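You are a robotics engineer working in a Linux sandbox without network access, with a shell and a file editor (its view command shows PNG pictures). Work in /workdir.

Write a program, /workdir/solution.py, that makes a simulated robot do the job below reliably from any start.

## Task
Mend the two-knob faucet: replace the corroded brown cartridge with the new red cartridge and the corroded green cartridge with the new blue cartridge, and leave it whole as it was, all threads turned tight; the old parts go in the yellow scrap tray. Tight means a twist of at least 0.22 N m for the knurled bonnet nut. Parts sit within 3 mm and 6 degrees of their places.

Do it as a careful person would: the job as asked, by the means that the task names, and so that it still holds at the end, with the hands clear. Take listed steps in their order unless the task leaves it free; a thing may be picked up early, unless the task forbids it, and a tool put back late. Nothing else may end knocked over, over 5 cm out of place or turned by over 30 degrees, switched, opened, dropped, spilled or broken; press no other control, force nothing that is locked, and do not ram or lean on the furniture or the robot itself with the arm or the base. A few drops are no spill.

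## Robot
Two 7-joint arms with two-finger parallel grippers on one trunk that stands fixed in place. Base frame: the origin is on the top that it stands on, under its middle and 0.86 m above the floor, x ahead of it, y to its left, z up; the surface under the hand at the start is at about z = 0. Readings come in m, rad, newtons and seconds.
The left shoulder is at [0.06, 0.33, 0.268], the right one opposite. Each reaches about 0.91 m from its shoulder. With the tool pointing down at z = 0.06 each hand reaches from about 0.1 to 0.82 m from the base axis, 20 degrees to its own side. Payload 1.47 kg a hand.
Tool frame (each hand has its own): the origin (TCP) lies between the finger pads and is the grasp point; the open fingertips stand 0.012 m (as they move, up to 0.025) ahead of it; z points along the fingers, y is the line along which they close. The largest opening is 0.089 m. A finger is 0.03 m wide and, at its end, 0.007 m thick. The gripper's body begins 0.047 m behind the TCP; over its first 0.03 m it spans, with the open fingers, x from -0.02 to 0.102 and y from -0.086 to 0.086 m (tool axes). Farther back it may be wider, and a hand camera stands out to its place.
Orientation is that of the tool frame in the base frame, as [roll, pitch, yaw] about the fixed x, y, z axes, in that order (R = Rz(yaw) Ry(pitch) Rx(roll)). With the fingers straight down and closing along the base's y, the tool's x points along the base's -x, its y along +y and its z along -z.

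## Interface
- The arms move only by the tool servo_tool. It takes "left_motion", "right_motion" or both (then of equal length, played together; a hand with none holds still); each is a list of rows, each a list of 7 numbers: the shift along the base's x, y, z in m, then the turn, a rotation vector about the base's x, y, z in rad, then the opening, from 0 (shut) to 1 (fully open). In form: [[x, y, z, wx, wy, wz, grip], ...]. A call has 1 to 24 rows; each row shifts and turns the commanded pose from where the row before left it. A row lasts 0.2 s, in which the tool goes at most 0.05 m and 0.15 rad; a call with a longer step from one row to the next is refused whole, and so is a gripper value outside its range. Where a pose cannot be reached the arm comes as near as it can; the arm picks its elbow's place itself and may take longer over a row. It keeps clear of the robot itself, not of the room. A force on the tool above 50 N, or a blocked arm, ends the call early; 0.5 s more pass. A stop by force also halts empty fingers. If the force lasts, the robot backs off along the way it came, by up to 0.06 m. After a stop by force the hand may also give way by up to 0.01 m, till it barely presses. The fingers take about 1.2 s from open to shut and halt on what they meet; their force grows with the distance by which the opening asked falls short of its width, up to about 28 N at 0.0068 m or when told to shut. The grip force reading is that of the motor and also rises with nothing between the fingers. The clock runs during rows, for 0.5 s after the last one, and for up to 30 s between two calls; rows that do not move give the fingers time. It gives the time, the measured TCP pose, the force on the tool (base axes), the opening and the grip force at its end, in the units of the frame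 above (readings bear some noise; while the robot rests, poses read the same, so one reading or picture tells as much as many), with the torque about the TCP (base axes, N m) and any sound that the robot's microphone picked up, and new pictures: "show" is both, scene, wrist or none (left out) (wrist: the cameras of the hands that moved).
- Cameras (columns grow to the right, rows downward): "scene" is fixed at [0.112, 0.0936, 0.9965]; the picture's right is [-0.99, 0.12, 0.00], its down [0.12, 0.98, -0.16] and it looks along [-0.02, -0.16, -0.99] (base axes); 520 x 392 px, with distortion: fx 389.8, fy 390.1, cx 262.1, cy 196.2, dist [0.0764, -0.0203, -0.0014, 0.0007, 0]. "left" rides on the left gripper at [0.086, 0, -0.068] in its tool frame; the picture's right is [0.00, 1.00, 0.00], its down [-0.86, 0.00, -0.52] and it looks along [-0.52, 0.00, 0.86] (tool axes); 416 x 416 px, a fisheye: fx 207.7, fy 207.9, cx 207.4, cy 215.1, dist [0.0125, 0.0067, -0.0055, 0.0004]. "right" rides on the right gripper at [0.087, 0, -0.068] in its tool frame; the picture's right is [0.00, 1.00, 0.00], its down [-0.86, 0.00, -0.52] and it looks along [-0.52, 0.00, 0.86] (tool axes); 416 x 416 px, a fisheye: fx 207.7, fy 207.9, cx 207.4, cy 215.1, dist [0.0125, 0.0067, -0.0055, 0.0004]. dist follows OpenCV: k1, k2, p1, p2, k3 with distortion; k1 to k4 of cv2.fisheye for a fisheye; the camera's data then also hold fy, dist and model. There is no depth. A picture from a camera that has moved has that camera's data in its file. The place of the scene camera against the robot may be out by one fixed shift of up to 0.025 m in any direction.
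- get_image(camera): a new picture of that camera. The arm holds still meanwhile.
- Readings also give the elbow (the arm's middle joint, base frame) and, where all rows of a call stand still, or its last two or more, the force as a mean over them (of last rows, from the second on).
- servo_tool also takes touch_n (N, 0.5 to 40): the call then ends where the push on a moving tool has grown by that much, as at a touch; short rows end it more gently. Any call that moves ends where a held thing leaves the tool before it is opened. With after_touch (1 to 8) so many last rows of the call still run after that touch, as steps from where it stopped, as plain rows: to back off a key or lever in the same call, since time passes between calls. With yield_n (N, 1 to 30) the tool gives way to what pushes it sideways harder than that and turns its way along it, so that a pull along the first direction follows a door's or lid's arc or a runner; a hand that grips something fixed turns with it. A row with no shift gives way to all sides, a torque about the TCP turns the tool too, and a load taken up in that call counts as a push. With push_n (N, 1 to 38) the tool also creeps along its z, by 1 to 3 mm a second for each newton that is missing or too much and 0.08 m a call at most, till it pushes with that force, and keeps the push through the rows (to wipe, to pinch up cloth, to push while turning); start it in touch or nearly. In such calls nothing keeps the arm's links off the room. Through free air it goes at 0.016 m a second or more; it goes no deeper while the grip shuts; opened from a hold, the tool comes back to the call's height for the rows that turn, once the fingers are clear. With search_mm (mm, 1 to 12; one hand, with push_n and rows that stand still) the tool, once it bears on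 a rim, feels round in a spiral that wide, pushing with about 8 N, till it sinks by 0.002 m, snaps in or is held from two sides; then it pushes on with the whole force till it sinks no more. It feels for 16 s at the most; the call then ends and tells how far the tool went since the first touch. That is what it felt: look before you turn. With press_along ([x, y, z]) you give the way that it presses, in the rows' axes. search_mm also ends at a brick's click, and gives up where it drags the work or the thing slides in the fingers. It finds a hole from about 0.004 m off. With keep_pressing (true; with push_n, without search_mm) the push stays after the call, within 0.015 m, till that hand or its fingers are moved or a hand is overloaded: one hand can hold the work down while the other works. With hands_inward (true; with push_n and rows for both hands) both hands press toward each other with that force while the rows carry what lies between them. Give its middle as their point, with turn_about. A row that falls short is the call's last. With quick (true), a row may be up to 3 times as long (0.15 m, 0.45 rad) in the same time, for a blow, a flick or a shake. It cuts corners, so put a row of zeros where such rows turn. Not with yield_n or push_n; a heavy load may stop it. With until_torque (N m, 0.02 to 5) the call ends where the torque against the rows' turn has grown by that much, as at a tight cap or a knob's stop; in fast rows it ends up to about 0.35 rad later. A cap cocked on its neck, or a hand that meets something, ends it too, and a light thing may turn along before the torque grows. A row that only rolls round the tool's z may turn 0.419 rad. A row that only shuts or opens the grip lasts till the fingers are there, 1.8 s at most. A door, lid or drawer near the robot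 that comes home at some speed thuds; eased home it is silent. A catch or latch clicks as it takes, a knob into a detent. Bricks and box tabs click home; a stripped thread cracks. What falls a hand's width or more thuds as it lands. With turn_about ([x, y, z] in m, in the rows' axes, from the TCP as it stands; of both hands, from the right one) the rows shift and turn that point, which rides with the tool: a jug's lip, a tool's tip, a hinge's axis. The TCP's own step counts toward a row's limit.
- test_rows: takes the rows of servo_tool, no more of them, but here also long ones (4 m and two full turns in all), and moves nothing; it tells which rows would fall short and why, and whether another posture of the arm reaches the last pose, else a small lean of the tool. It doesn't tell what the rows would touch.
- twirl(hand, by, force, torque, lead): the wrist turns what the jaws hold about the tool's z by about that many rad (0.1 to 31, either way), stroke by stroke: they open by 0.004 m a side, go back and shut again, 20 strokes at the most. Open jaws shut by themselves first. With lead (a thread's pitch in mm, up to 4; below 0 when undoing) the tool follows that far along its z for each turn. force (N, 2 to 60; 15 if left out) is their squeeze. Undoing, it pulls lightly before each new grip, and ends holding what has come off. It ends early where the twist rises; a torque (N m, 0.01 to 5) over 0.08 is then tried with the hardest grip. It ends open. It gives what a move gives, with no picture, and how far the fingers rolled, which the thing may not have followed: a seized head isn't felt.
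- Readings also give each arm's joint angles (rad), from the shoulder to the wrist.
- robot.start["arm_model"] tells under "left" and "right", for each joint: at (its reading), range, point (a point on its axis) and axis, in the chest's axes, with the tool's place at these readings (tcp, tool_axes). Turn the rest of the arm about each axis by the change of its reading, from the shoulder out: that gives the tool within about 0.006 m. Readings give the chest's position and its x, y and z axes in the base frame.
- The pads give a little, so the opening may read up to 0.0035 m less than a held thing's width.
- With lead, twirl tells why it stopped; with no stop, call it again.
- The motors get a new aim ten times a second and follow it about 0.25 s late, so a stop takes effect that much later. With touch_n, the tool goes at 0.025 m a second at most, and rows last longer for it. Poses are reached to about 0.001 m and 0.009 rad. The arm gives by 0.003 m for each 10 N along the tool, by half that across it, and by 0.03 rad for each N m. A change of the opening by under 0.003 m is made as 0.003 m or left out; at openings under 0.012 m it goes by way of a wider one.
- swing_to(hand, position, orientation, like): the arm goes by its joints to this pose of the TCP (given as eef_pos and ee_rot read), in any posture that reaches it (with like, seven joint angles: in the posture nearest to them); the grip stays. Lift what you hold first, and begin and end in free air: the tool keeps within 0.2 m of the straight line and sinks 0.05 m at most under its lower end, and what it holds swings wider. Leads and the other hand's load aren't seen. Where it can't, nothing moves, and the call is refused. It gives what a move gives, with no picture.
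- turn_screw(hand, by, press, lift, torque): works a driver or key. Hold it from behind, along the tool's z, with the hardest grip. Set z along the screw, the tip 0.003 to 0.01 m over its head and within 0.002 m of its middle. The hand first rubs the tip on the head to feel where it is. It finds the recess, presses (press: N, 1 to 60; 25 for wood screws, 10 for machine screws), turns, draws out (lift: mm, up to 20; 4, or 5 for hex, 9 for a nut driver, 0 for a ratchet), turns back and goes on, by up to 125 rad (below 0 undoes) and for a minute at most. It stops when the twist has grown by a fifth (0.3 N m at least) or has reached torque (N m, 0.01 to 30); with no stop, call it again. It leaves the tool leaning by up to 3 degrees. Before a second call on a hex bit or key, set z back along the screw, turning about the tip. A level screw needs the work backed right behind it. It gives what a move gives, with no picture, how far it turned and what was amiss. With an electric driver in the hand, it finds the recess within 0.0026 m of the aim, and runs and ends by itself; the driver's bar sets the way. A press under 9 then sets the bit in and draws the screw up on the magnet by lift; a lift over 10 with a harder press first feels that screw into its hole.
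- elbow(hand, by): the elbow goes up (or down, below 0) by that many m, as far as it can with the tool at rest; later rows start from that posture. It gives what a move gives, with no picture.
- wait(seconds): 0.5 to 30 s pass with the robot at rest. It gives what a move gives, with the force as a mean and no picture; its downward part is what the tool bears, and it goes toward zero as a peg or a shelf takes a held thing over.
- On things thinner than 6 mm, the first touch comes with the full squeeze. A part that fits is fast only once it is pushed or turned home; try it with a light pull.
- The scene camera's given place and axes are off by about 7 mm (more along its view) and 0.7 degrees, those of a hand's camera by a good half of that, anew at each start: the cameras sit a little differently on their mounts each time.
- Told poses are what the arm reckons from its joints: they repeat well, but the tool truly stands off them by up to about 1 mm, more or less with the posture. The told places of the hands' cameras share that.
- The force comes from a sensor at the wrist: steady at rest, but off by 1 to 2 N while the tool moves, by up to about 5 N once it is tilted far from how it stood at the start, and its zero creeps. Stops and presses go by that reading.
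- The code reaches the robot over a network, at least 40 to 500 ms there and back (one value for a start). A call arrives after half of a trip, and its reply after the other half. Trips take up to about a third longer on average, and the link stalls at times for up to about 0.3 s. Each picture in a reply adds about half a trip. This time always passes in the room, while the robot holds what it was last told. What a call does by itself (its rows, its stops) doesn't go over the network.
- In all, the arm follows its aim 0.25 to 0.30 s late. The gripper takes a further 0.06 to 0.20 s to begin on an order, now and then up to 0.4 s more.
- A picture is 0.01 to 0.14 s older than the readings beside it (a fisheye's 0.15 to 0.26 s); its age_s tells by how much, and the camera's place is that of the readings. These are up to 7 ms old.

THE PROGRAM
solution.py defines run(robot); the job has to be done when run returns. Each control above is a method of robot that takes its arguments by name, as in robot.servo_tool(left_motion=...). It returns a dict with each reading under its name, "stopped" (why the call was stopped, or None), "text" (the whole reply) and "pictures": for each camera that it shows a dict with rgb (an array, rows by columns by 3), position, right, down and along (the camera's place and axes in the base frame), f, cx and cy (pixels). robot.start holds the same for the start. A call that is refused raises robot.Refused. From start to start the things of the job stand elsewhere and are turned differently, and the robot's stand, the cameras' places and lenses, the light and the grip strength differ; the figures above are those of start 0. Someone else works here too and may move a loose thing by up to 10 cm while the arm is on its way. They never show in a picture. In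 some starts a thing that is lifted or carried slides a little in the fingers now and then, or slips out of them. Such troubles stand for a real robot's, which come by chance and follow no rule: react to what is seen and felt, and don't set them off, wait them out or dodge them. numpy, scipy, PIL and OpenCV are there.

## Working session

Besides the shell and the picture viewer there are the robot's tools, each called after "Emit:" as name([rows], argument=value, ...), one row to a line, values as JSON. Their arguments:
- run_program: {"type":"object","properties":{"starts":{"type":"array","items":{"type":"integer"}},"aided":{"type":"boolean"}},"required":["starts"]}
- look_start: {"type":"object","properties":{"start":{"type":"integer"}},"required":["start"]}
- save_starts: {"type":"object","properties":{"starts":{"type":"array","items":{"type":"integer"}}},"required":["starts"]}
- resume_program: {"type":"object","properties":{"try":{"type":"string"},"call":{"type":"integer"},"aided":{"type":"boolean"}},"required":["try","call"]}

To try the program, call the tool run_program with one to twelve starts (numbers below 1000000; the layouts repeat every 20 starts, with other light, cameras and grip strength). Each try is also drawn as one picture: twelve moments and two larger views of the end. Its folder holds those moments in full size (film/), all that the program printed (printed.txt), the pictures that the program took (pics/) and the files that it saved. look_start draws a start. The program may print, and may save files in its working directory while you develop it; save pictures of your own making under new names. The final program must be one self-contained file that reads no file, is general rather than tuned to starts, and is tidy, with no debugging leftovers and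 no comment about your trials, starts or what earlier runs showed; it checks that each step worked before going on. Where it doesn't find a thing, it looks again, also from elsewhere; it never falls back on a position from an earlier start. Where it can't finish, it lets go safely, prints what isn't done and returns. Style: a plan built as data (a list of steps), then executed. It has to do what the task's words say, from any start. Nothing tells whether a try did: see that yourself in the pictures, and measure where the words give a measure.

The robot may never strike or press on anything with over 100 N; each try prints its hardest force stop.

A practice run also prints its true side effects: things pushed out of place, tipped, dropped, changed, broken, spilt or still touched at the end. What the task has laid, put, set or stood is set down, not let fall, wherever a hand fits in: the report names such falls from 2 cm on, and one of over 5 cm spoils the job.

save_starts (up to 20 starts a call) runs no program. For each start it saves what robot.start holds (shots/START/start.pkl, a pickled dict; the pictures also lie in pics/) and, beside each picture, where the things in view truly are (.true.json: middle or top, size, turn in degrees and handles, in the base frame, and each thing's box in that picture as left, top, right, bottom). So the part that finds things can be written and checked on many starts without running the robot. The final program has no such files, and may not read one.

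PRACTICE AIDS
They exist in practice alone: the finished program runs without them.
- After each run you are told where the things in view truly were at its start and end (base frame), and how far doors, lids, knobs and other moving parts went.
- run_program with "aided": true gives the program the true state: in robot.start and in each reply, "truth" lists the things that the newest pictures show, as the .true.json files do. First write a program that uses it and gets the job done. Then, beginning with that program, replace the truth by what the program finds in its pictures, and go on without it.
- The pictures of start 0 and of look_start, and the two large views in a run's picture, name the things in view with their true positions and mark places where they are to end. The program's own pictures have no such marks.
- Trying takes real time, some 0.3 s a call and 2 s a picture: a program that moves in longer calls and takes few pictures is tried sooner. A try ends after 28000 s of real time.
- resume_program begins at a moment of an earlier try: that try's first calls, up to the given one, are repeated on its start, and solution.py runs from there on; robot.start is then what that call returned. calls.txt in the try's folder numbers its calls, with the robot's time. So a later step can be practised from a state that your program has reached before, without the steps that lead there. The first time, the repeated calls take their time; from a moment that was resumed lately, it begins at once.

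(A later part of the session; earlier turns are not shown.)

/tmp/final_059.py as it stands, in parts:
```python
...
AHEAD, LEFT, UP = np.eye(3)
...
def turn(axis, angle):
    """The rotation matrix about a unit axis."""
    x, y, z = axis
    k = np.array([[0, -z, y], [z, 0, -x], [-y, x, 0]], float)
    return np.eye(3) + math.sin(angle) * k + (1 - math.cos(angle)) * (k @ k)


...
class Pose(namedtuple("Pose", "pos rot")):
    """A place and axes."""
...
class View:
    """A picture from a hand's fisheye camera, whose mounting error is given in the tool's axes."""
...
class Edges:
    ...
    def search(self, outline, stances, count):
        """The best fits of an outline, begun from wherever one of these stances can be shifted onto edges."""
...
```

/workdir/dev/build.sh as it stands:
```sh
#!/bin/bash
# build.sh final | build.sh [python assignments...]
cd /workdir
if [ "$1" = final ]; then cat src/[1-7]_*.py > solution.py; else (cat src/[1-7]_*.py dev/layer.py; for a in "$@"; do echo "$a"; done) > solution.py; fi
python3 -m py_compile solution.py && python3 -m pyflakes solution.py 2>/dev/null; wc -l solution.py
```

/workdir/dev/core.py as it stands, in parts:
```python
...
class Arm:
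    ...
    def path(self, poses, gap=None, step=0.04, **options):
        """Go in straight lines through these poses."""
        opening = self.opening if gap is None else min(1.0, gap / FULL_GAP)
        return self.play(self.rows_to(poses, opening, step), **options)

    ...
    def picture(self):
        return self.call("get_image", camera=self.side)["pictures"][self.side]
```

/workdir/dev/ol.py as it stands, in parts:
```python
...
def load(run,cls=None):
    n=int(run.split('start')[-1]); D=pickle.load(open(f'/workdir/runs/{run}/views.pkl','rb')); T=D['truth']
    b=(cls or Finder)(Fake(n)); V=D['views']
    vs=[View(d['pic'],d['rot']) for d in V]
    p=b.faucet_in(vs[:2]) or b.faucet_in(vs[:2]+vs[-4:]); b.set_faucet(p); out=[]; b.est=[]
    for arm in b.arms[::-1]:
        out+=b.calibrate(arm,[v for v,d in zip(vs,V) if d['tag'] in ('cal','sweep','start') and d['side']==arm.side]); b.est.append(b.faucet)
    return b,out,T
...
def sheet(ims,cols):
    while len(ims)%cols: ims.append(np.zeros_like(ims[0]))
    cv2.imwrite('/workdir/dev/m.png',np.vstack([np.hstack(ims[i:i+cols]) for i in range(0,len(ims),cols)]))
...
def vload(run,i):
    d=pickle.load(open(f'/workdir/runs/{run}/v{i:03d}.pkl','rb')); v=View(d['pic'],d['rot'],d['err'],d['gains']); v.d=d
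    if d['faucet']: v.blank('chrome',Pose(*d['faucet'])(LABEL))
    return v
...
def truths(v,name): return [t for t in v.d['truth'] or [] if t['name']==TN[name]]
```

View /workdir/runs/060_start145/film.png

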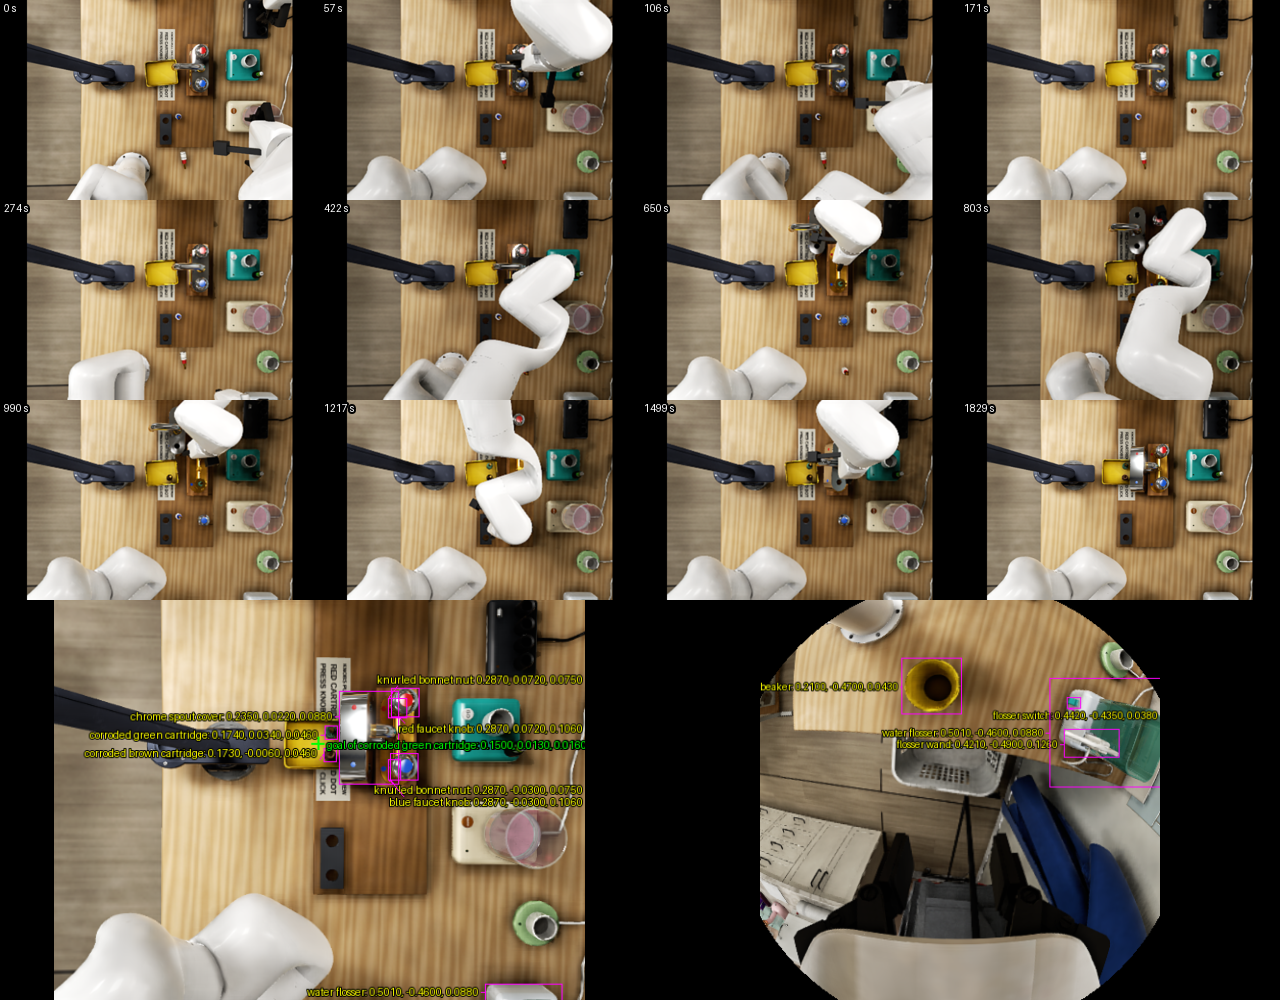

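```bash
cd /workdir; ls runs/060_start145/pics | tail -60 | tr '\n' ' '; ls runs/060_start145/film; grep -n get_image runs/060_start145/calls.txt | tail -24
```

```text
565_left.json 565_left.png 570_left.json 570_left.png 577_left.json 577_left.png 582_left.json 582_left.png 594_right.json 594_right.png 656_right.json 656_right.png 661_right.json 661_right.png 672_left.json 672_left.png 686_right.json 686_right.png 691_right.json 691_right.png 696_right.json 696_right.png 707_left.json 707_left.png 765_left.json 765_left.png 770_left.json 770_left.png 829_left.json 829_left.png 836_left.json 836_left.png 841_left.json 841_left.png 876_left.json 876_left.png 881_left.json 881_left.png 888_left.json 888_left.png 893_left.json 893_left.png 898_left.json 898_left.png 955_left.json 955_left.png 961_left.json 961_left.png 966_left.json 966_left.png 973_left.json 973_left.png 978_left.json 978_left.png 983_left.json 983_left.png 994_right.json 994_right.png 999_right.json 999_right.png 00_0s.png
01_57s.png
02_106s.png
03_171s.png
04_274s.png
05_422s.png
06_650s.png
07_803s.png
08_990s.png
09_1217s.png
10_1499s.png
11_1829s.png
1016:1016 1467.3 s get_image
1021:1021 1471.7 s get_image
1032:1032 1486.0 s get_image
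1053:1053 1520.5 s get_image
1058:1058 1526.6 s get_image
1063:1063 1538.4 s get_image
1099:1099 1600.8 s get_image
1104:1104 1606.8 s get_image
1109:1109 1615.9 s get_image
1149:1149 1670.5 s get_image
1154:1154 1676.5 s get_image
1159:1159 1681.0 s get_image
1161:1161 1682.7 s get_image
1173:1173 1701.4 s get_image
1178:1178 1707.2 s get_image
1189:1189 1724.8 s get_image
1201:1201 1742.1 s get_image
1206:1206 1747.9 s get_image
1218:1218 1766.3 s get_image
1223:1223 1775.0 s get_image
1225:1225 1776.7 s get_image
1237:1237 1796.3 s get_image
1242:1242 1802.2 s get_image
1253:1253 1819.1 s get_image
```

```bash
cd /workdir; sed -n 1028,1054p runs/060_start145/calls.txt | tr '\n' ';'; python3 - <<'E'
import cv2, numpy as np, glob
d='runs/060_start145/'
ims=[]
for n in (1032,1053,1058,1149):
    f=sorted(glob.glob(d+'pics/%d_*.png'%n))[0]; im=cv2.resize(cv2.imread(f),(520,520),interpolation=cv2.INTER_CUBIC); cv2.putText(im,str(n),(5,20),0,0.7,(0,0,255),2); ims.append(im)
for f in ('10_1499s','11_1829s'):
    im=cv2.imread(d+'film/'+f+'.png'); print(im.shape); ims.append(cv2.resize(im[30:230,200:400],(520,520),interpolation=cv2.INTER_CUBIC))
cv2.imwrite('dev/m145.png',np.vstack([np.hstack(ims[:3]),np.hstack(ims[3:])]))
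E
```

```text
1028 1482.9 s swing_to;1029 1483.1 s test_rows;1030 1484.5 s servo_tool;1031 1485.8 s wait;1032 1486.0 s get_image;1033 1487.3 s servo_tool;1034 1489.9 s servo_tool;1035 1490.9 s servo_tool;1036 1491.9 s servo_tool;1037 1493.5 s servo_tool;1038 1495.0 s servo_tool;1039 1495.3 s test_rows;1040 1497.5 s servo_tool;1041 1498.5 s servo_tool;1042 1499.6 s servo_tool;1043 1501.3 s servo_tool;1044 1510.8 s servo_tool;1045 1512.2 s servo_tool;1046 1513.8 s servo_tool;1047 1515.2 s servo_tool;1048 1516.6 s swing_to;1049 1517.8 s swing_to;1050 1518.0 s test_rows;1051 1519.0 s servo_tool;1052 1520.3 s wait;1053 1520.5 s get_image;1054 1523.0 s swing_to;Traceback (most recent call last):
  File "<stdin>", line 5, in <module>
IndexError: list index out of range
```

View /workdir/dev/m145.png

```text
The path /workdir/dev/m145.png does not exist. Please provide a valid path.
```

```bash
cd /workdir; python3 - <<'E'
import cv2, numpy as np, glob, os
d='runs/060_start145/'
fs=sorted(glob.glob(d+'pics/*.png'),key=lambda f:int(os.path.basename(f).split('_')[0]))
print([os.path.basename(f) for f in fs[-24:]])
ims=[]
for f in (fs[-22],fs[-21],fs[-20],fs[-15]):
    im=cv2.resize(cv2.imread(f),(520,520),interpolation=cv2.INTER_CUBIC); cv2.putText(im,os.path.basename(f),(5,20),0,0.7,(0,0,255),2); ims.append(im)
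for f in ('10_1499s','11_1829s'):
    im=cv2.imread(d+'film/'+f+'.png'); print(im.shape); ims.append(cv2.resize(im[30:230,200:400],(520,520),interpolation=cv2.INTER_CUBIC))
cv2.imwrite('dev/m145.png',np.vstack([np.hstack(ims[:3]),np.hstack(ims[3:])]))
E
```

```text
['1079_right.png', '1084_right.png', '1095_left.png', '1117_left.png', '1122_left.png', '1127_left.png', '1164_left.png', '1169_left.png', '1174_left.png', '1215_left.png', '1220_left.png', '1225_left.png', '1227_left.png', '1239_right.png', '1244_right.png', '1255_left.png', '1267_right.png', '1272_right.png', '1285_left.png', '1290_left.png', '1292_left.png', '1304_right.png', '1309_right.png', '1320_left.png']
(400, 640, 3)
(400, 640, 3)
```

View /workdir/dev/m145.png

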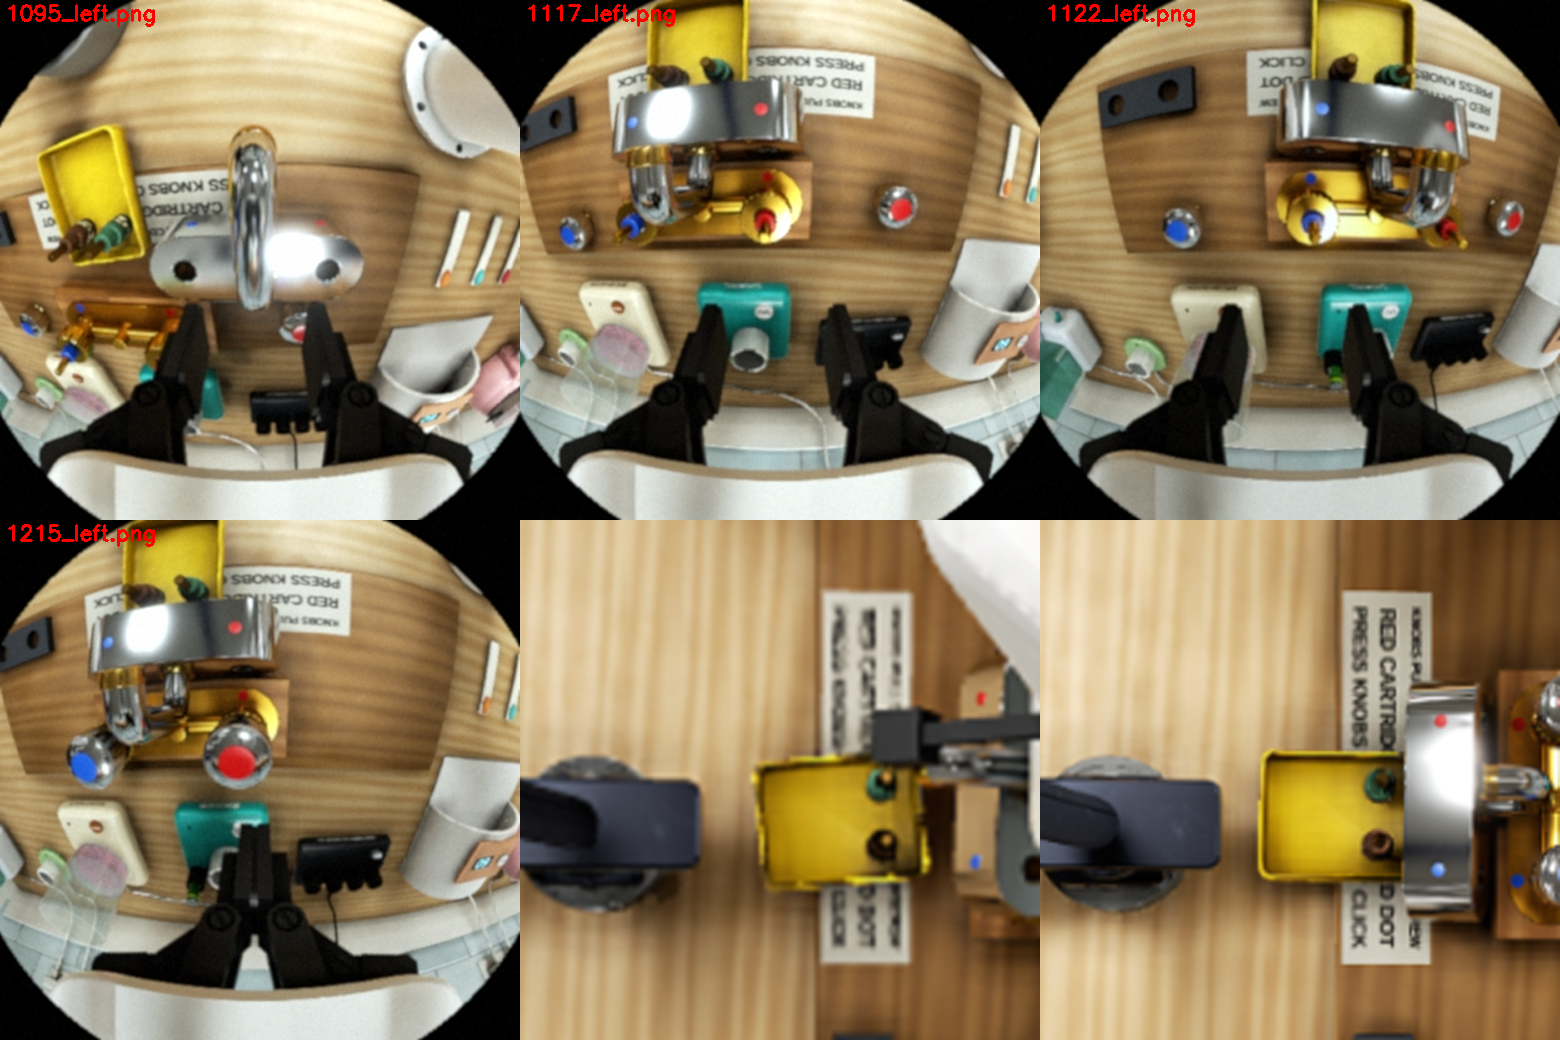

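```bash
cd /workdir; grep -h "HELD cover" runs/*/log.txt | sed 's/.*tilt [0-9]* ERR/ERR/' | awk '{print $(NF-2)}' | sort -n | uniq -c; for f in runs/*/log.txt; do sed -n "/HELD cover/,/=====/p" $f | grep -q search_mm && { echo $f; sed -n "/HELD cover/,/=====/p" $f | grep "HELD\|TOUCH\|search_mm" | sed 's/  */ /g' | cut -c1-150; }; done | head -40; dev/build.sh UNTIL=17
```

```text
     48 0
      3 1
      1 2
      2 4
runs/025_start40/log.txt
 view 92 HELD cover [0.251 0.03 0.178] tilt 0 ERR [-0.9 0.2 -0.2] ttilt 0 tyaw -90.0
 #822 l t1129 2 {'touch_n': 2.5} [0.2727 0.0287 0.1409] j7 0.93 F [-0.2, -0.7, -1.1] Tz -0.01 g 0.0209 stopped in row 2 (left hand): TOUCH 
 #823 l t1133 3 {'push_n': 8, 'search_mm': 3} [0.2713 0.0297 0.1344] j7 0.93 F [-0.3, -0.5, -0.5] Tz -0.01 g 0.0209 stopped in row 3 (left hand): it s
 #824 l t1134 1 {'touch_n': 4} [0.2718 0.0291 0.1348] j7 0.93 F [-0.4, -0.6, -1.0] Tz 0.0 g 0.0209 stopped in row 1 (left hand): TOUCH 
runs/025_start58/log.txt
 view 72 HELD cover [ 0.253 -0.021 0.178] tilt 0 ERR [-1.9 0. 0.3] ttilt 0 tyaw -90.0
 #660 l t938 2 {'touch_n': 2.5} [ 0.2746 -0.0206 0.1743] j7 1.26 F [0.5, 0.0, -2.3] Tz 0.0 g 0.0209 stopped in row 2 (left hand): TOUCH 
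 #661 l t945 3 {'push_n': 8, 'search_mm': 3} [ 0.2718 -0.0215 0.1351] j7 1.20 F [0.1, -0.3, -2.3] Tz 0.02 g 0.0209 stopped in row 3 (left hand): it sa
runs/025_start59/log.txt
 view 72 HELD cover [0.253 0.023 0.178] tilt 0 ERR [-0.2 -0.5 0. ] ttilt 0 tyaw -90.0
 #640 r t1073 2 {'touch_n': 2.5} [0.2758 0.0227 0.1402] j7 -2.14 F [0.0, -0.9, -1.6] Tz 0.0 g 0.0208 stopped in row 2 (right hand): TOUCH 
 #641 r t1078 3 {'push_n': 8, 'search_mm': 3} [0.2736 0.0216 0.1342] j7 -2.09 F [0.1, -1.0, -0.7] Tz 0.01 g 0.0208 stopped in row 3 (right hand): it s
runs/031_start45/log.txt
 view 94 HELD cover [0.255 0.019 0.178] tilt 0 ERR [-70. -0.1 0.2] ttilt 1 tyaw 90.0
 #1021 l t1397 2 {'touch_n': 2.5} [0.2761 0.0191 0.1404] j7 0.89 F [-0.3, -0.7, -2.5] Tz -0.02 g 0.0209 stopped in row 2 (left hand): TOUCH 
 #1022 l t1412 3 {'push_n': 8, 'search_mm': 3} [0.2702 0.0209 0.134 ] j7 0.93 F [2.4, -2.3, -2.1] Tz -0.08 g 0.0209 stopped in row 3 (left hand): it s
 #1023 l t1414 1 {'touch_n': 4} [0.2735 0.0196 0.1349] j7 0.89 F [-0.6, -0.5, -2.1] Tz -0.02 g 0.0209 stopped in row 1 (left hand): TOUCH 
runs/031_start46/log.txt
 view 74 HELD cover [ 0.304 -0.029 0.178] tilt 0 ERR [3.1 0.2 0.1] ttilt 0 tyaw -90.0
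 #759 l t1006 2 {'touch_n': 2.5} [ 0.3264 -0.0294 0.1414] j7 -2.16 F [-0.2, 0.5, -1.9] Tz -0.01 g 0.0209 stopped in row 2 (left hand): TOUCH 
 #760 l t1024 3 {'push_n': 8, 'search_mm': 3} [ 0.3286 -0.031 0.1339] j7 -2.12 F [-0.9, 1.0, 5.2] Tz -0.02 g 0.0209 ['the left tool went since the fir
runs/031_start48/log.txt
 view 74 HELD cover [ 0.306 -0.031 0.178] tilt 0 ERR [-0.4 0.1 -0.2] ttilt 0 tyaw -90.0
 #758 l t1112 2 {'touch_n': 2.5} [ 0.3272 -0.0314 0.1393] j7 -2.14 F [0.4, -0.2, -1.5] Tz -0.02 g 0.0208 stopped in row 2 (left hand): TOUCH 
 #759 l t1120 3 {'push_n': 8, 'search_mm': 3} [ 0.3231 -0.0293 0.1351] j7 -2.14 F [3.0, -1.7, -2.0] Tz -0.03 g 0.0208 stopped in row 3 (left hand): it
runs/031_start56/log.txt
 view 85 HELD cover [0.25 0.074 0.178] tilt 1 ERR [ 1. 0.5 -0.1] ttilt 1 tyaw -91.0
 #907 l t1208 2 {'touch_n': 2.5} [0.2734 0.0718 0.1387] j7 1.18 F [0.4, -0.3, -2.2] Tz 0.01 g 0.0207 stopped in row 2 (left hand): TOUCH 
 #908 l t1216 3 {'push_n': 8, 'search_mm': 3} [0.2752 0.0719 0.1336] j7 1.18 F [0.0, -0.4, -2.5] Tz -0.02 g 0.0207 stopped in row 3 (left hand): it sa
runs/040_start55/log.txt
 view 89 HELD cover [ 0.302 -0.031 0.178] tilt 0 ERR [0.7 0.9 0. ] ttilt 0 tyaw -90.0
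 #892 l t1382 2 {'touch_n': 2.5} [ 0.325 -0.0322 0.1401] j7 -2.19 F [-0.5, 0.0, -2.8] Tz -0.02 g 0.0208 stopped in row 2 (left hand): TOUCH 
 #893 l t1392 3 {'push_n': 8, 'search_mm': 3} [ 0.3249 -0.0296 0.1351] j7 -2.21 F [-0.5, -0.7, -2.0] Tz 0.01 g 0.0208 stopped in row 3 (left hand): it
runs/040_start60/log.txt
 view 80 HELD cover [0.256 0.018 0.179] tilt 0 ERR [-0.8 -0. -0.3] ttilt 0 tyaw -90.0
 #919 r t1227 2 {'touch_n': 2.5} [0.278 0.0176 0.1744] j7 -2.38 F [-0.1, 0.5, -3.1] Tz 0.01 g 0.0208 stopped in row 2 (right hand): TOUCH 
 #920 r t1234 3 {'push_n': 8, 'search_mm': 3} [0.2757 0.0176 0.1348] j7 -2.30 F [-0.7, 0.7, -2.3] Tz 0.05 g 0.0208 stopped in row 3 (right hand): it s
 #921 r t1236 1 {'touch_n': 4} [0.2764 0.0179 0.1349] j7 -2.30 F [-0.4, 0.8, -2.9] Tz 0.01 g 0.0208 stopped in row 1 (right hand): TOUCH 
runs/040_start65/log.txt
2045 solution.py
```

Emit:
run_program(starts=[145], aided=true)

```text
start 145: the program ran to its end; ended at 1381 s after 943 calls; force stops 0; side effects: none; picture: runs/061_start145/film.png
truly, at the start (base frame, m): new red cartridge middle [0.243, -0.296, 0.01], turned 8.0 degrees; new blue cartridge middle [0.22, -0.14, 0.042], turned -144.0 degrees; chrome spout cover middle [0.251, 0.02, 0.096], turned -90.0 degrees; red faucet knob middle [0.285, 0.071, 0.106], turned -90.0 degrees; blue faucet knob middle [0.285, -0.031, 0.106], turned -90.0 degrees; scrap top [0.161, 0.01, 0.016], turned 6.0 degrees; brush washer key middle [0.41, -0.12, 0.038], slid to -0.0 (shut 0.0, open 0.003); brush washer middle [0.463, -0.14, 0.073], turned -90.0 degrees; shaker cradle middle [0.455, 0.048, 0.049], turned to -0.0 degrees (shut 0.0, open 8.0); shaker start key middle [0.41, 0.065, 0.035], slid to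 -0.0 (shut 0.0, open 0.003); brush washer plug middle [0.676, 0.16, 0.192], turned -90.0 degrees; faucet body middle [0.285, 0.02, 0.045], turned -90.0 degrees; toothbrush dock plug middle [0.676, -0.24, 0.192], turned -90.0 degrees; battery charger plug middle [0.676, 0.22, 0.192], turned -90.0 degrees; rechargeable battery middle [0.486, 0.004, 0.058], turned 0.0 degrees; charger switch middle [0.465, 0.24, 0.027], turned to -0.0 degrees (shut 0.0, open 50.0)
truly, at the end (base frame, m): new blue cartridge middle [0.288, -0.03, 0.082], turned -114.0 degrees; chrome spout cover middle [0.254, 0.022, 0.096], turned -90.0 degrees; knurled bonnet nut middle [0.287, 0.072, 0.075], turned 29.0 degrees; knurled bonnet nut middle [0.287, -0.03, 0.075], turned -120.0 degrees; red faucet knob middle [0.289, 0.19, 0.028], turned -90.0 degrees; blue faucet knob middle [0.309, -0.15, 0.028], turned -90.0 degrees; corroded brown cartridge middle [0.19, -0.007, 0.046], turned -90.0 degrees; corroded green cartridge middle [0.19, 0.033, 0.046], turned 0.0 degrees; scrap top [0.163, 0.01, 0.016], turned 5.0 degrees; faucet body middle [0.287, 0.021, 0.045], turned -90.0 degrees; faucet repair board middle [0.247, 0.02, 0.02], turned -90.0 degrees; yellow scrap tray middle [0.163, 0.01, 0.023], turned 5.0 degrees; shaker cradle middle [0.455, 0.048, 0.049], turned to -0.0 degrees (shut 0.0, open 8.0); polish shaker middle [0.448, 0.04, 0.03], turned -90.0 degrees; brush washer key middle [0.41, -0.12, 0.038], slid to -0.0 (shut 0.0, open 0.003); rechargeable battery middle [0.486, 0.004, 0.058], turned 0.0 degrees
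truly, parts that move: brush washer key slides from 0 (shut) to 3 (open) mm: -0 at the start, -0 to -0 on the way, -0 at the end; shaker cradle turns from 0 (shut) to 8 (open) degrees: -0 at the start, -0 to -0 on the way, -0 at the end; shaker start key slides from 0 (shut) to 3 (open) mm: -0 at the start, -0 to -0 on the way, -0 at the end; charger switch turns from 0 (shut) to 50 (open) degrees: -0 at the start, -0 to -0 on the way, -0 at the end; flosser switch turns from 0 (shut) to 50 (open) degrees: -0 at the start, -0 to -0 on the way, -0 at the end; nail lamp timer key slides from 0 (shut) to 3 (open) mm: -0 at the start, -0 to -0 on the way, -0 at the end; wax warmer lid turns from 0 (shut) to 105 (open) degrees: -0 at the start, -0 to -0 on the way, -0 at the end; wax warmer dial turns from 0 (shut) to 200 (open) degrees: 0 at the start, 0 to 0 on the way, 0 at the end
The faucet is mended.
```

```bash
cd /workdir; cat > solution.py <<'E'
import pickle
def show(r, tag):
    print(tag, r['left_eef_pos'], r['left_ee_rot'], r['left_wrist_force'], r['left_ft_torque'], r['left_finger_gap'], r['left_gripper_force'], r.get('stopped'))
def look(robot, n):
    robot.wait(seconds=0.5); r = robot.get_image(camera='left')
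    print([(t['name'], t['centre'], t.get('yaw'), t.get('tilt'), t.get('foot_top_z')) for t in r['truth'] if t['name'] in ('chrome spout cover', 'faucet body', 'yellow scrap tray') or 'new' in t['name']])
    pickle.dump(r, open('p%d.pkl' % n, 'wb'))
def run(robot):
    show(robot.start, 'start'); look(robot, 0)
    r = robot.servo_tool(left_motion=[[0, 0, -0.043, 0, 0, 0, 0]] * 2, touch_n=2.5); show(r, 'touch'); look(robot, 1)
    r = robot.servo_tool(left_motion=[[0] * 7] * 3, push_n=8, search_mm=3); show(r, 'search'); print(r['text'][-400:]); look(robot, 2)
E
dev/L 061_start145 "fit_cover', 'cover" | tail -24 | cut -c1-170
```

```text
         #922 l t1352 1 [0.3083 -0.0387 0.1901] j7 -2.17 F [-0.5, -0.2, 1.0] Tz -0.01 g 0.0452 
         #923 l t1354 swing_to 1 [0.2014 0.1506 0.1626] j0.9 -0.9 -0.0 2.9 -0.0 1.1 -2.2 OFF 0.02 F [-0.2, -0.1, 0.6] Tz 0.0 g 0.0452 
         #925 l t1356 1 {'touch_n': 8} [0.2021 0.1503 0.1486] j7 -2.24 F [-0.1, 0.1, 1.3] Tz -0.02 g 0.0452 
        > confirm left cover
           view 75 
        < confirm (True, 'q 0.47', '[0.18 0.151 0.064] tilt 0 ERR [0.3 2.1 0.] tt 0 ty -90.0')
        > lower_around left cover 
           #928 l t1359 1 [0.2033 0.15 0.1488] j7 -2.24 F [0.0, 0.0, 1.0] Tz -0.02 g 0.0452 
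           #929 l t1360 1 [0.2019 0.151 0.1485] j7 -2.24 F [-0.3, -0.2, 1.0] Tz -0.01 g 0.0452 
           #930 l t1361 1 [0.202 0.1501 0.1473] j7 -2.24 F [-0.1, 0.1, 1.0] Tz -0.01 g 0.0452 
           #931 l t1363 2 {'touch_n': 5} [0.2023 0.1508 0.1028] j7 -2.24 F [0.0, -0.3, 1.3] Tz 0.0 g 0.0452 
         #932 l t1365 1 [0.2023 0.1504 0.1028] j7 -2.24 F [-0.7, -0.8, 1.4] Tz 0.05 g 0.0208 
         #933 l t1366 3 [0.2018 0.1499 0.123] j7 -2.24 F [-0.3, -0.3, -1.4] Tz -0.01 g 0.0208 
     #935 l t1369 7 [0.2769 0.0215 0.2156] j0.9 -0.3 0.0 2.4 0.0 1.1 -2.2 F [-0.3, -0.1, -1.1] Tz -0.01 g 0.0208 
   view 76 HELD cover [0.255 0.021 0.177] tilt 0 ERR [0.7 0.4 -0.9] tt 0 ty -90.0
   FAUCET [0.2888 0.0218 0. ] yaw -0.003 ERR [1.8 0.8] ty -90.0
  > feel_in left 
     #938 l t1372 1 [0.2767 0.0218 0.2173] j7 -2.20 F [-0.4, -0.4, -1.6] Tz -0.01 g 0.0208 
     #939 l t1372 1 [0.2766 0.022 0.2172] j7 -2.20 F [-0.3, -0.3, -1.6] Tz -0.01 g 0.0208 
     #940 l t1377 2 {'touch_n': 2.5} [0.2767 0.022 0.1348] j7 -2.20 F [-0.5, -0.4, -1.4] Tz -0.01 g 0.0208 TOUCH 
   #941 l t1378 1 {'touch_n': 4} [0.2768 0.0221 0.1352] j7 -2.19 F [-0.7, -0.5, -1.0] Tz -0.03 g 0.0208 
   #942 l t1380 1 [0.2768 0.0221 0.1351] j7 -2.19 F [-0.6, -0.2, 1.0] Tz -0.02 g 0.0455 
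   #943 l t1381 3 [0.2768 0.0223 0.1804] j7 -2.19 F [-0.4, -0.2, 1.1] Tz -0.02 g 0.0455 
END 10:54:09
```

Emit:
resume_program(try="060_start145", call=1042, aided=true)

```text
start 145: the program ran to its end; ended at 1516 s after 8 calls; force stops 1, the hardest at 50 N; side effects: fc shell is still touched; picture: runs/062_start145/film.png
truly, at the start (base frame, m): new red cartridge middle [0.243, -0.296, 0.01], turned 8.0 degrees; new blue cartridge middle [0.22, -0.14, 0.042], turned -144.0 degrees; chrome spout cover middle [0.251, 0.02, 0.096], turned -90.0 degrees; red faucet knob middle [0.285, 0.071, 0.106], turned -90.0 degrees; blue faucet knob middle [0.285, -0.031, 0.106], turned -90.0 degrees; scrap top [0.161, 0.01, 0.016], turned 6.0 degrees; brush washer key middle [0.41, -0.12, 0.038], slid to -0.0 (shut 0.0, open 0.003); brush washer middle [0.463, -0.14, 0.073], turned -90.0 degrees; shaker cradle middle [0.455, 0.048, 0.049], turned to -0.0 degrees (shut 0.0, open 8.0); shaker start key middle [0.41, 0.065, 0.035], slid to -0.0 (shut 0.0, open 0.003); brush washer plug middle [0.676, 0.16, 0.192], turned -90.0 degrees; faucet body middle [0.285, 0.02, 0.045], turned -90.0 degrees; toothbrush dock plug middle [0.676, -0.24, 0.192], turned -90.0 degrees; battery charger plug middle [0.676, 0.22, 0.192], turned -90.0 degrees; rechargeable battery middle [0.486, 0.004, 0.058], turned 0.0 degrees; charger switch middle [0.465, 0.24, 0.027], turned to -0.0 degrees (shut 0.0, open 50.0)
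truly, at the end (base frame, m): new red cartridge middle [0.287, 0.073, 0.082], turned -45.0 degrees; new blue cartridge middle [0.286, -0.03, 0.082], turned -117.0 degrees; chrome spout cover middle [0.222, 0.026, 0.094], turned -91.0 degrees; knurled bonnet nut middle [0.286, 0.072, 0.075], turned 28.0 degrees; knurled bonnet nut middle [0.285, -0.03, 0.075], turned 72.0 degrees; red faucet knob middle [0.288, 0.191, 0.028], turned -90.0 degrees; blue faucet knob middle [0.307, -0.152, 0.028], turned -90.0 degrees; corroded brown cartridge middle [0.177, -0.006, 0.046], turned -95.0 degrees; corroded green cartridge middle [0.179, 0.033, 0.046], turned -4.0 degrees; scrap top [0.154, 0.013, 0.016], turned 0.0 degrees; faucet body middle [0.286, 0.021, 0.045], turned -90.0 degrees; faucet repair board middle [0.246, 0.021, 0.02], turned -90.0 degrees; yellow scrap tray middle [0.154, 0.013, 0.023], turned 0.0 degrees; shaker cradle middle [0.455, 0.048, 0.049], turned to -0.0 degrees (shut 0.0, open 8.0); polish shaker middle [0.448, 0.04, 0.03], turned -90.0 degrees; brush washer key middle [0.41, -0.12, 0.038], slid to -0.0 (shut 0.0, open 0.003)
truly, parts that move: brush washer key slides from 0 (shut) to 3 (open) mm: -0 at the start, -0 to -0 on the way, -0 at the end; shaker cradle turns from 0 (shut) to 8 (open) degrees: -0 at the start, -0 to -0 on the way, -0 at the end; shaker start key slides from 0 (shut) to 3 (open) mm: -0 at the start, -0 to -0 on the way, -0 at the end; charger switch turns from 0 (shut) to 50 (open) degrees: -0 at the start, -0 to -0 on the way, -0 at the end; flosser switch turns from 0 (shut) to 50 (open) degrees: -0 at the start, -0 to -0 on the way, -0 at the end; nail lamp timer key slides from 0 (shut) to 3 (open) mm: -0 at the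 start, -0 to -0 on the way, -0 at the end; wax warmer lid turns from 0 (shut) to 105 (open) degrees: -0 at the start, -0 to -0 on the way, -0 at the end; wax warmer dial turns from 0 (shut) to 200 (open) degrees: 0 at the start, 0 to 0 on the way, 0 at the end
start [0.2745, 0.0205, 0.2178] [-3.139, 0.011, 3.127] [-1.4, -0.5, -0.5] [0.09, 0.13, 0.08] 0.0208 28.0 None
[('new red cartridge', [0.287, 0.073, 0.082], -45.0, 0, [0.052, 0.112]), ('new blue cartridge', [0.286, -0.03, 0.082], -117.0, 0, [0.052, 0.112]), ('chrome spout cover', [0.243, 0.022, 0.171], -92.0, 26, [0.094, 0.248]), ('faucet body', [0.286, 0.021, 0.045], -90.0, 0, [0.014, 0.076]), ('yellow scrap tray', [0.162, 0.011, 0.023], 6.0, 0, [0.012, 0.034])]
touch [0.2742, 0.02, 0.2022] [-3.141, 0.011, 3.127] [-0.2, 0.3, -1.9] [-0.06, -0.1, -0.01] 0.0208 28.5 stopped in row 1 (left hand): the force on the tool changed by as much as was asked; the commanded pose now lies on the row's line, as far along as the tool got
[('new red cartridge', [0.287, 0.073, 0.082], -45.0, 0, [0.052, 0.112]), ('new blue cartridge', [0.286, -0.03, 0.082], -117.0, 0, [0.052, 0.112]), ('chrome spout cover', [0.24, 0.023, 0.16], -93.0, 35, [0.077, 0.242]), ('faucet body', [0.286, 0.021, 0.045], -90.0, 0, [0.014, 0.076]), ('yellow scrap tray', [0.162, 0.011, 0.023], 6.0, 0, [0.012, 0.034])]
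search [0.2654, 0.0253, 0.1226] [3.135, -0.127, -3.119] [1.3, 0.2, 1.4] [-0.08, -0.01, 0.05] 0.0208 28.5 None
force: 0.1
right_joint angles: [-0.813, -0.576, -0.044, 2.358, -0.031, 1.356, -2.585]
right_elbow: [-0.0209, -0.2481, 0.542]
left joints allow a turn about the tool's z of: [0.698, -5.411]
the left tool went since the first touch: [-0.0085, 0.0054, -0.0717]
chest position: [-0.0001, 0.0001, 0.2679]
chest axes: [[1.0, 0.0, 0.0], [0.0, 1.0, 0.0], [0.0, 0.0, 1.0]]
stops so far: 1, the hardest at 50 N
[('new red cartridge', [0.287, 0.073, 0.082], -45.0, 1, [0.052, 0.112]), ('new blue cartridge', [0.286, -0.03, 0.082], -117.0, 0, [0.052, 0.112]), ('chrome spout cover', [0.222, 0.026, 0.094], -91.0, 56, [0.012, 0.176]), ('faucet body', [0.286, 0.021, 0.045], -90.0, 0, [0.014, 0.076]), ('yellow scrap tray', [0.154, 0.013, 0.023], 0.0, 0, [0.012, 0.034])]
```

```bash
cd /workdir; cp /tmp/final_059.py solution.py; grep -H "HELD" runs/*/log.txt | python3 -c "
import sys,re
n=0
for l in sys.stdin:
    m=re.search(r'runs/(\S+)/log.txt:\s*view (\d+) HELD (.*?) \[.*tilt (\d+) ERR \[(.*?)\] ttilt (\S+)',l)
    if not m: continue
    e=[float(x) for x in m.group(5).split()]; n+=1
    if abs(e[2])>2.5 or abs(int(m.group(4))-int(m.group(6)))>3: print(m.group(1),m.group(2),m.group(3),e,m.group(4),m.group(6))
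print(n)"
cat > /tmp/c.py <<'E'
exec(open('/workdir/dev/ol.py').read())
HELD=[]
for f in sorted(glob.glob('/workdir/runs/*/log.txt')):
    for l in open(f):
        m=re.search(r'view (\d+) HELD cover',l)
        if m and os.path.exists(f[:-7]+'v%03d.pkl'%int(m.group(1))): HELD.append((f.split('/')[-2],int(m.group(1))))
st=pickle.load(open('/workdir/runs/061_start145/state16.pkl','rb'))['arms'][1]
def probe(n):
    r=pickle.load(open('/workdir/runs/062_start145/p%d.pkl'%n,'rb')); rot=Rotation.from_euler('xyz',r['left_ee_rot']).as_matrix()
    v=View(r['pictures']['left'],rot,st['camera_error'],st['camera_gains']); v.d={'pos':np.array(r['left_eef_pos'])-st['sag']*UP,'rot':rot,'truth':r['truth']}; return v
def true_pose(v):
    t=truths(v,'cover')[0]; R=turn(UP,math.radians(t['yaw']+90))@turn(LEFT,math.radians(t['tilt'])*(t['tilt']>5))
    return Pose(np.array(t['centre'])-R@(-0.034,0,0.052),R)
E
cat > /tmp/d.py <<'E'
exec(open('/tmp/c.py').read())
print(len(HELD))
ims=[]
for v in [probe(0),probe(1),probe(2)]+[vload(*h) for h in HELD[-12:]]:
    ims.append(cv2.resize(np.clip(v.picture['rgb']*v.gains,0,255).astype(np.uint8)[20:300,68:348,::-1],(300,300)))
sheet(ims,5)
E
python3 /tmp/d.py
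```

```text
025_start40 96 red knob [-0.2, -2.5, -5.4] 0 0
025_start56 52 red cartridge [0.2, 1.6, -1.0] 0 4
025_start56 61 red nut [-0.3, 2.1, 4.3] 0 1
025_start58 64 blue cartridge [0.8, 0.6, -0.4] 0 4
026_start41 9 blue cartridge [2.0, 1.4, -4.2] 0 4
026_start41 10 blue cartridge [2.1, 0.7, -3.3] 0 1
031_start43 63 green cartridge [0.7, -0.5, -0.6] 0 5
031_start45 78 green cartridge [-2.6, -0.0, -9.9] 0 2
031_start46 78 red knob [0.4, 0.3, -4.2] 0 1
031_start46 82 blue knob [-0.1, 0.6, 5.7] 0 1
031_start53 78 green cartridge [0.1, 0.8, -5.4] 1 1
037_start63 5 red nut [-0.5, 0.2, -2.6] 0 1
037_start63 16 red nut [-0.6, -0.5, -2.6] 0 1
037_start63 21 red nut [0.5, -0.7, -2.7] 0 2
039_start63 10 red nut [1.4, -2.0, -0.2] 0 180
039_start63 27 red nut [2.0, -3.3, 0.5] 0 180
040_start70 72 cover [-1.7, 0.6, 2.5] 0 4
045_start82 121 red knob [-0.3, -1.4, 6.8] 0 1
051_start101 89 blue knob [0.5, -2.1, -5.4] 0 1
051_start84 57 brown cartridge [-1.5, 0.0, -9.6] 0 1
051_start88 46 brown cartridge [-0.0, 0.6, -12.3] 0 2
053_start119 89 blue knob [0.2, 0.3, -8.9] 0 1
056_start125 78 cover [0.0, -0.5, 2.1] 0 4
061_start145 57 red nut [-0.1, 1.6, 4.9] 0 0
548
55Traceback (most recent call last):
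  File "/tmp/d.py", line 4, in <module>
    for v in [probe(0),probe(1),probe(2)]+[vload(*h) for h in HELD[-12:]]:
              ~~~~~^^^
  File "<string>", line 9, in probe
KeyError: 'left_ee_rot'
```

View /workdir/dev/m.png

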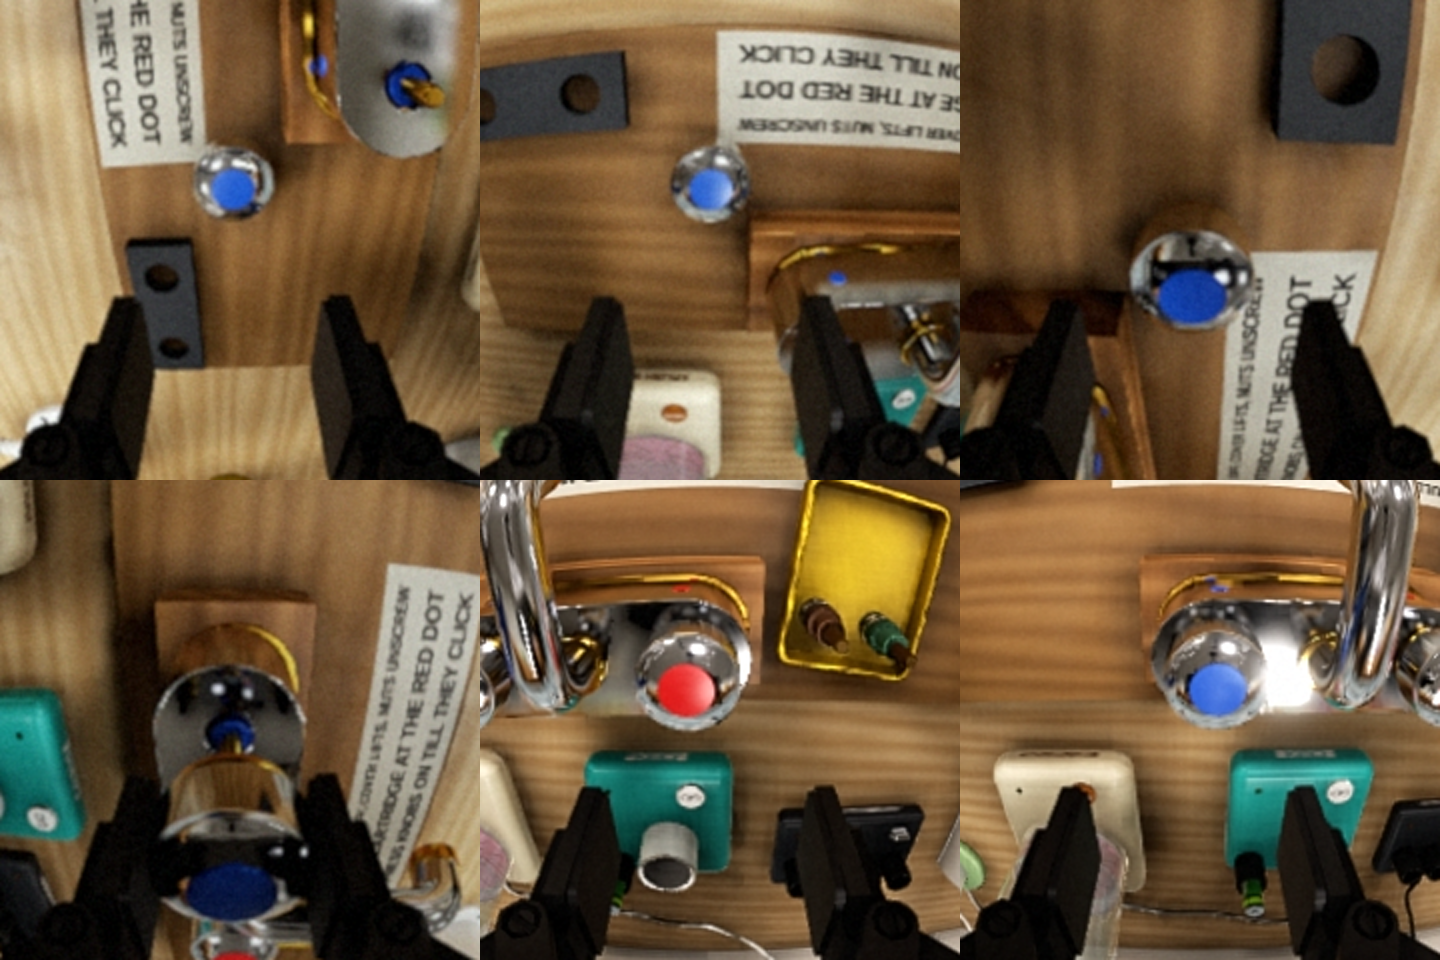

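```bash
cd /workdir; python3 - <<'E'
s=open('/tmp/c.py').read()
s=s.replace("rot=Rotation.from_euler('xyz',r['left_ee_rot'])","r['left_eef_pos'],r['left_ee_rot']=[([0.2745, 0.0205, 0.2178],[-3.139, 0.011, 3.127]),([0.2742, 0.02, 0.2022],[-3.141, 0.011, 3.127]),([0.2654, 0.0253, 0.1226],[3.135, -0.127, -3.119])][n]; rot=Rotation.from_euler('xyz',r['left_ee_rot'])")
open('/tmp/c.py','w').write(s)
E
python3 /tmp/d.py
```

```text
55
```

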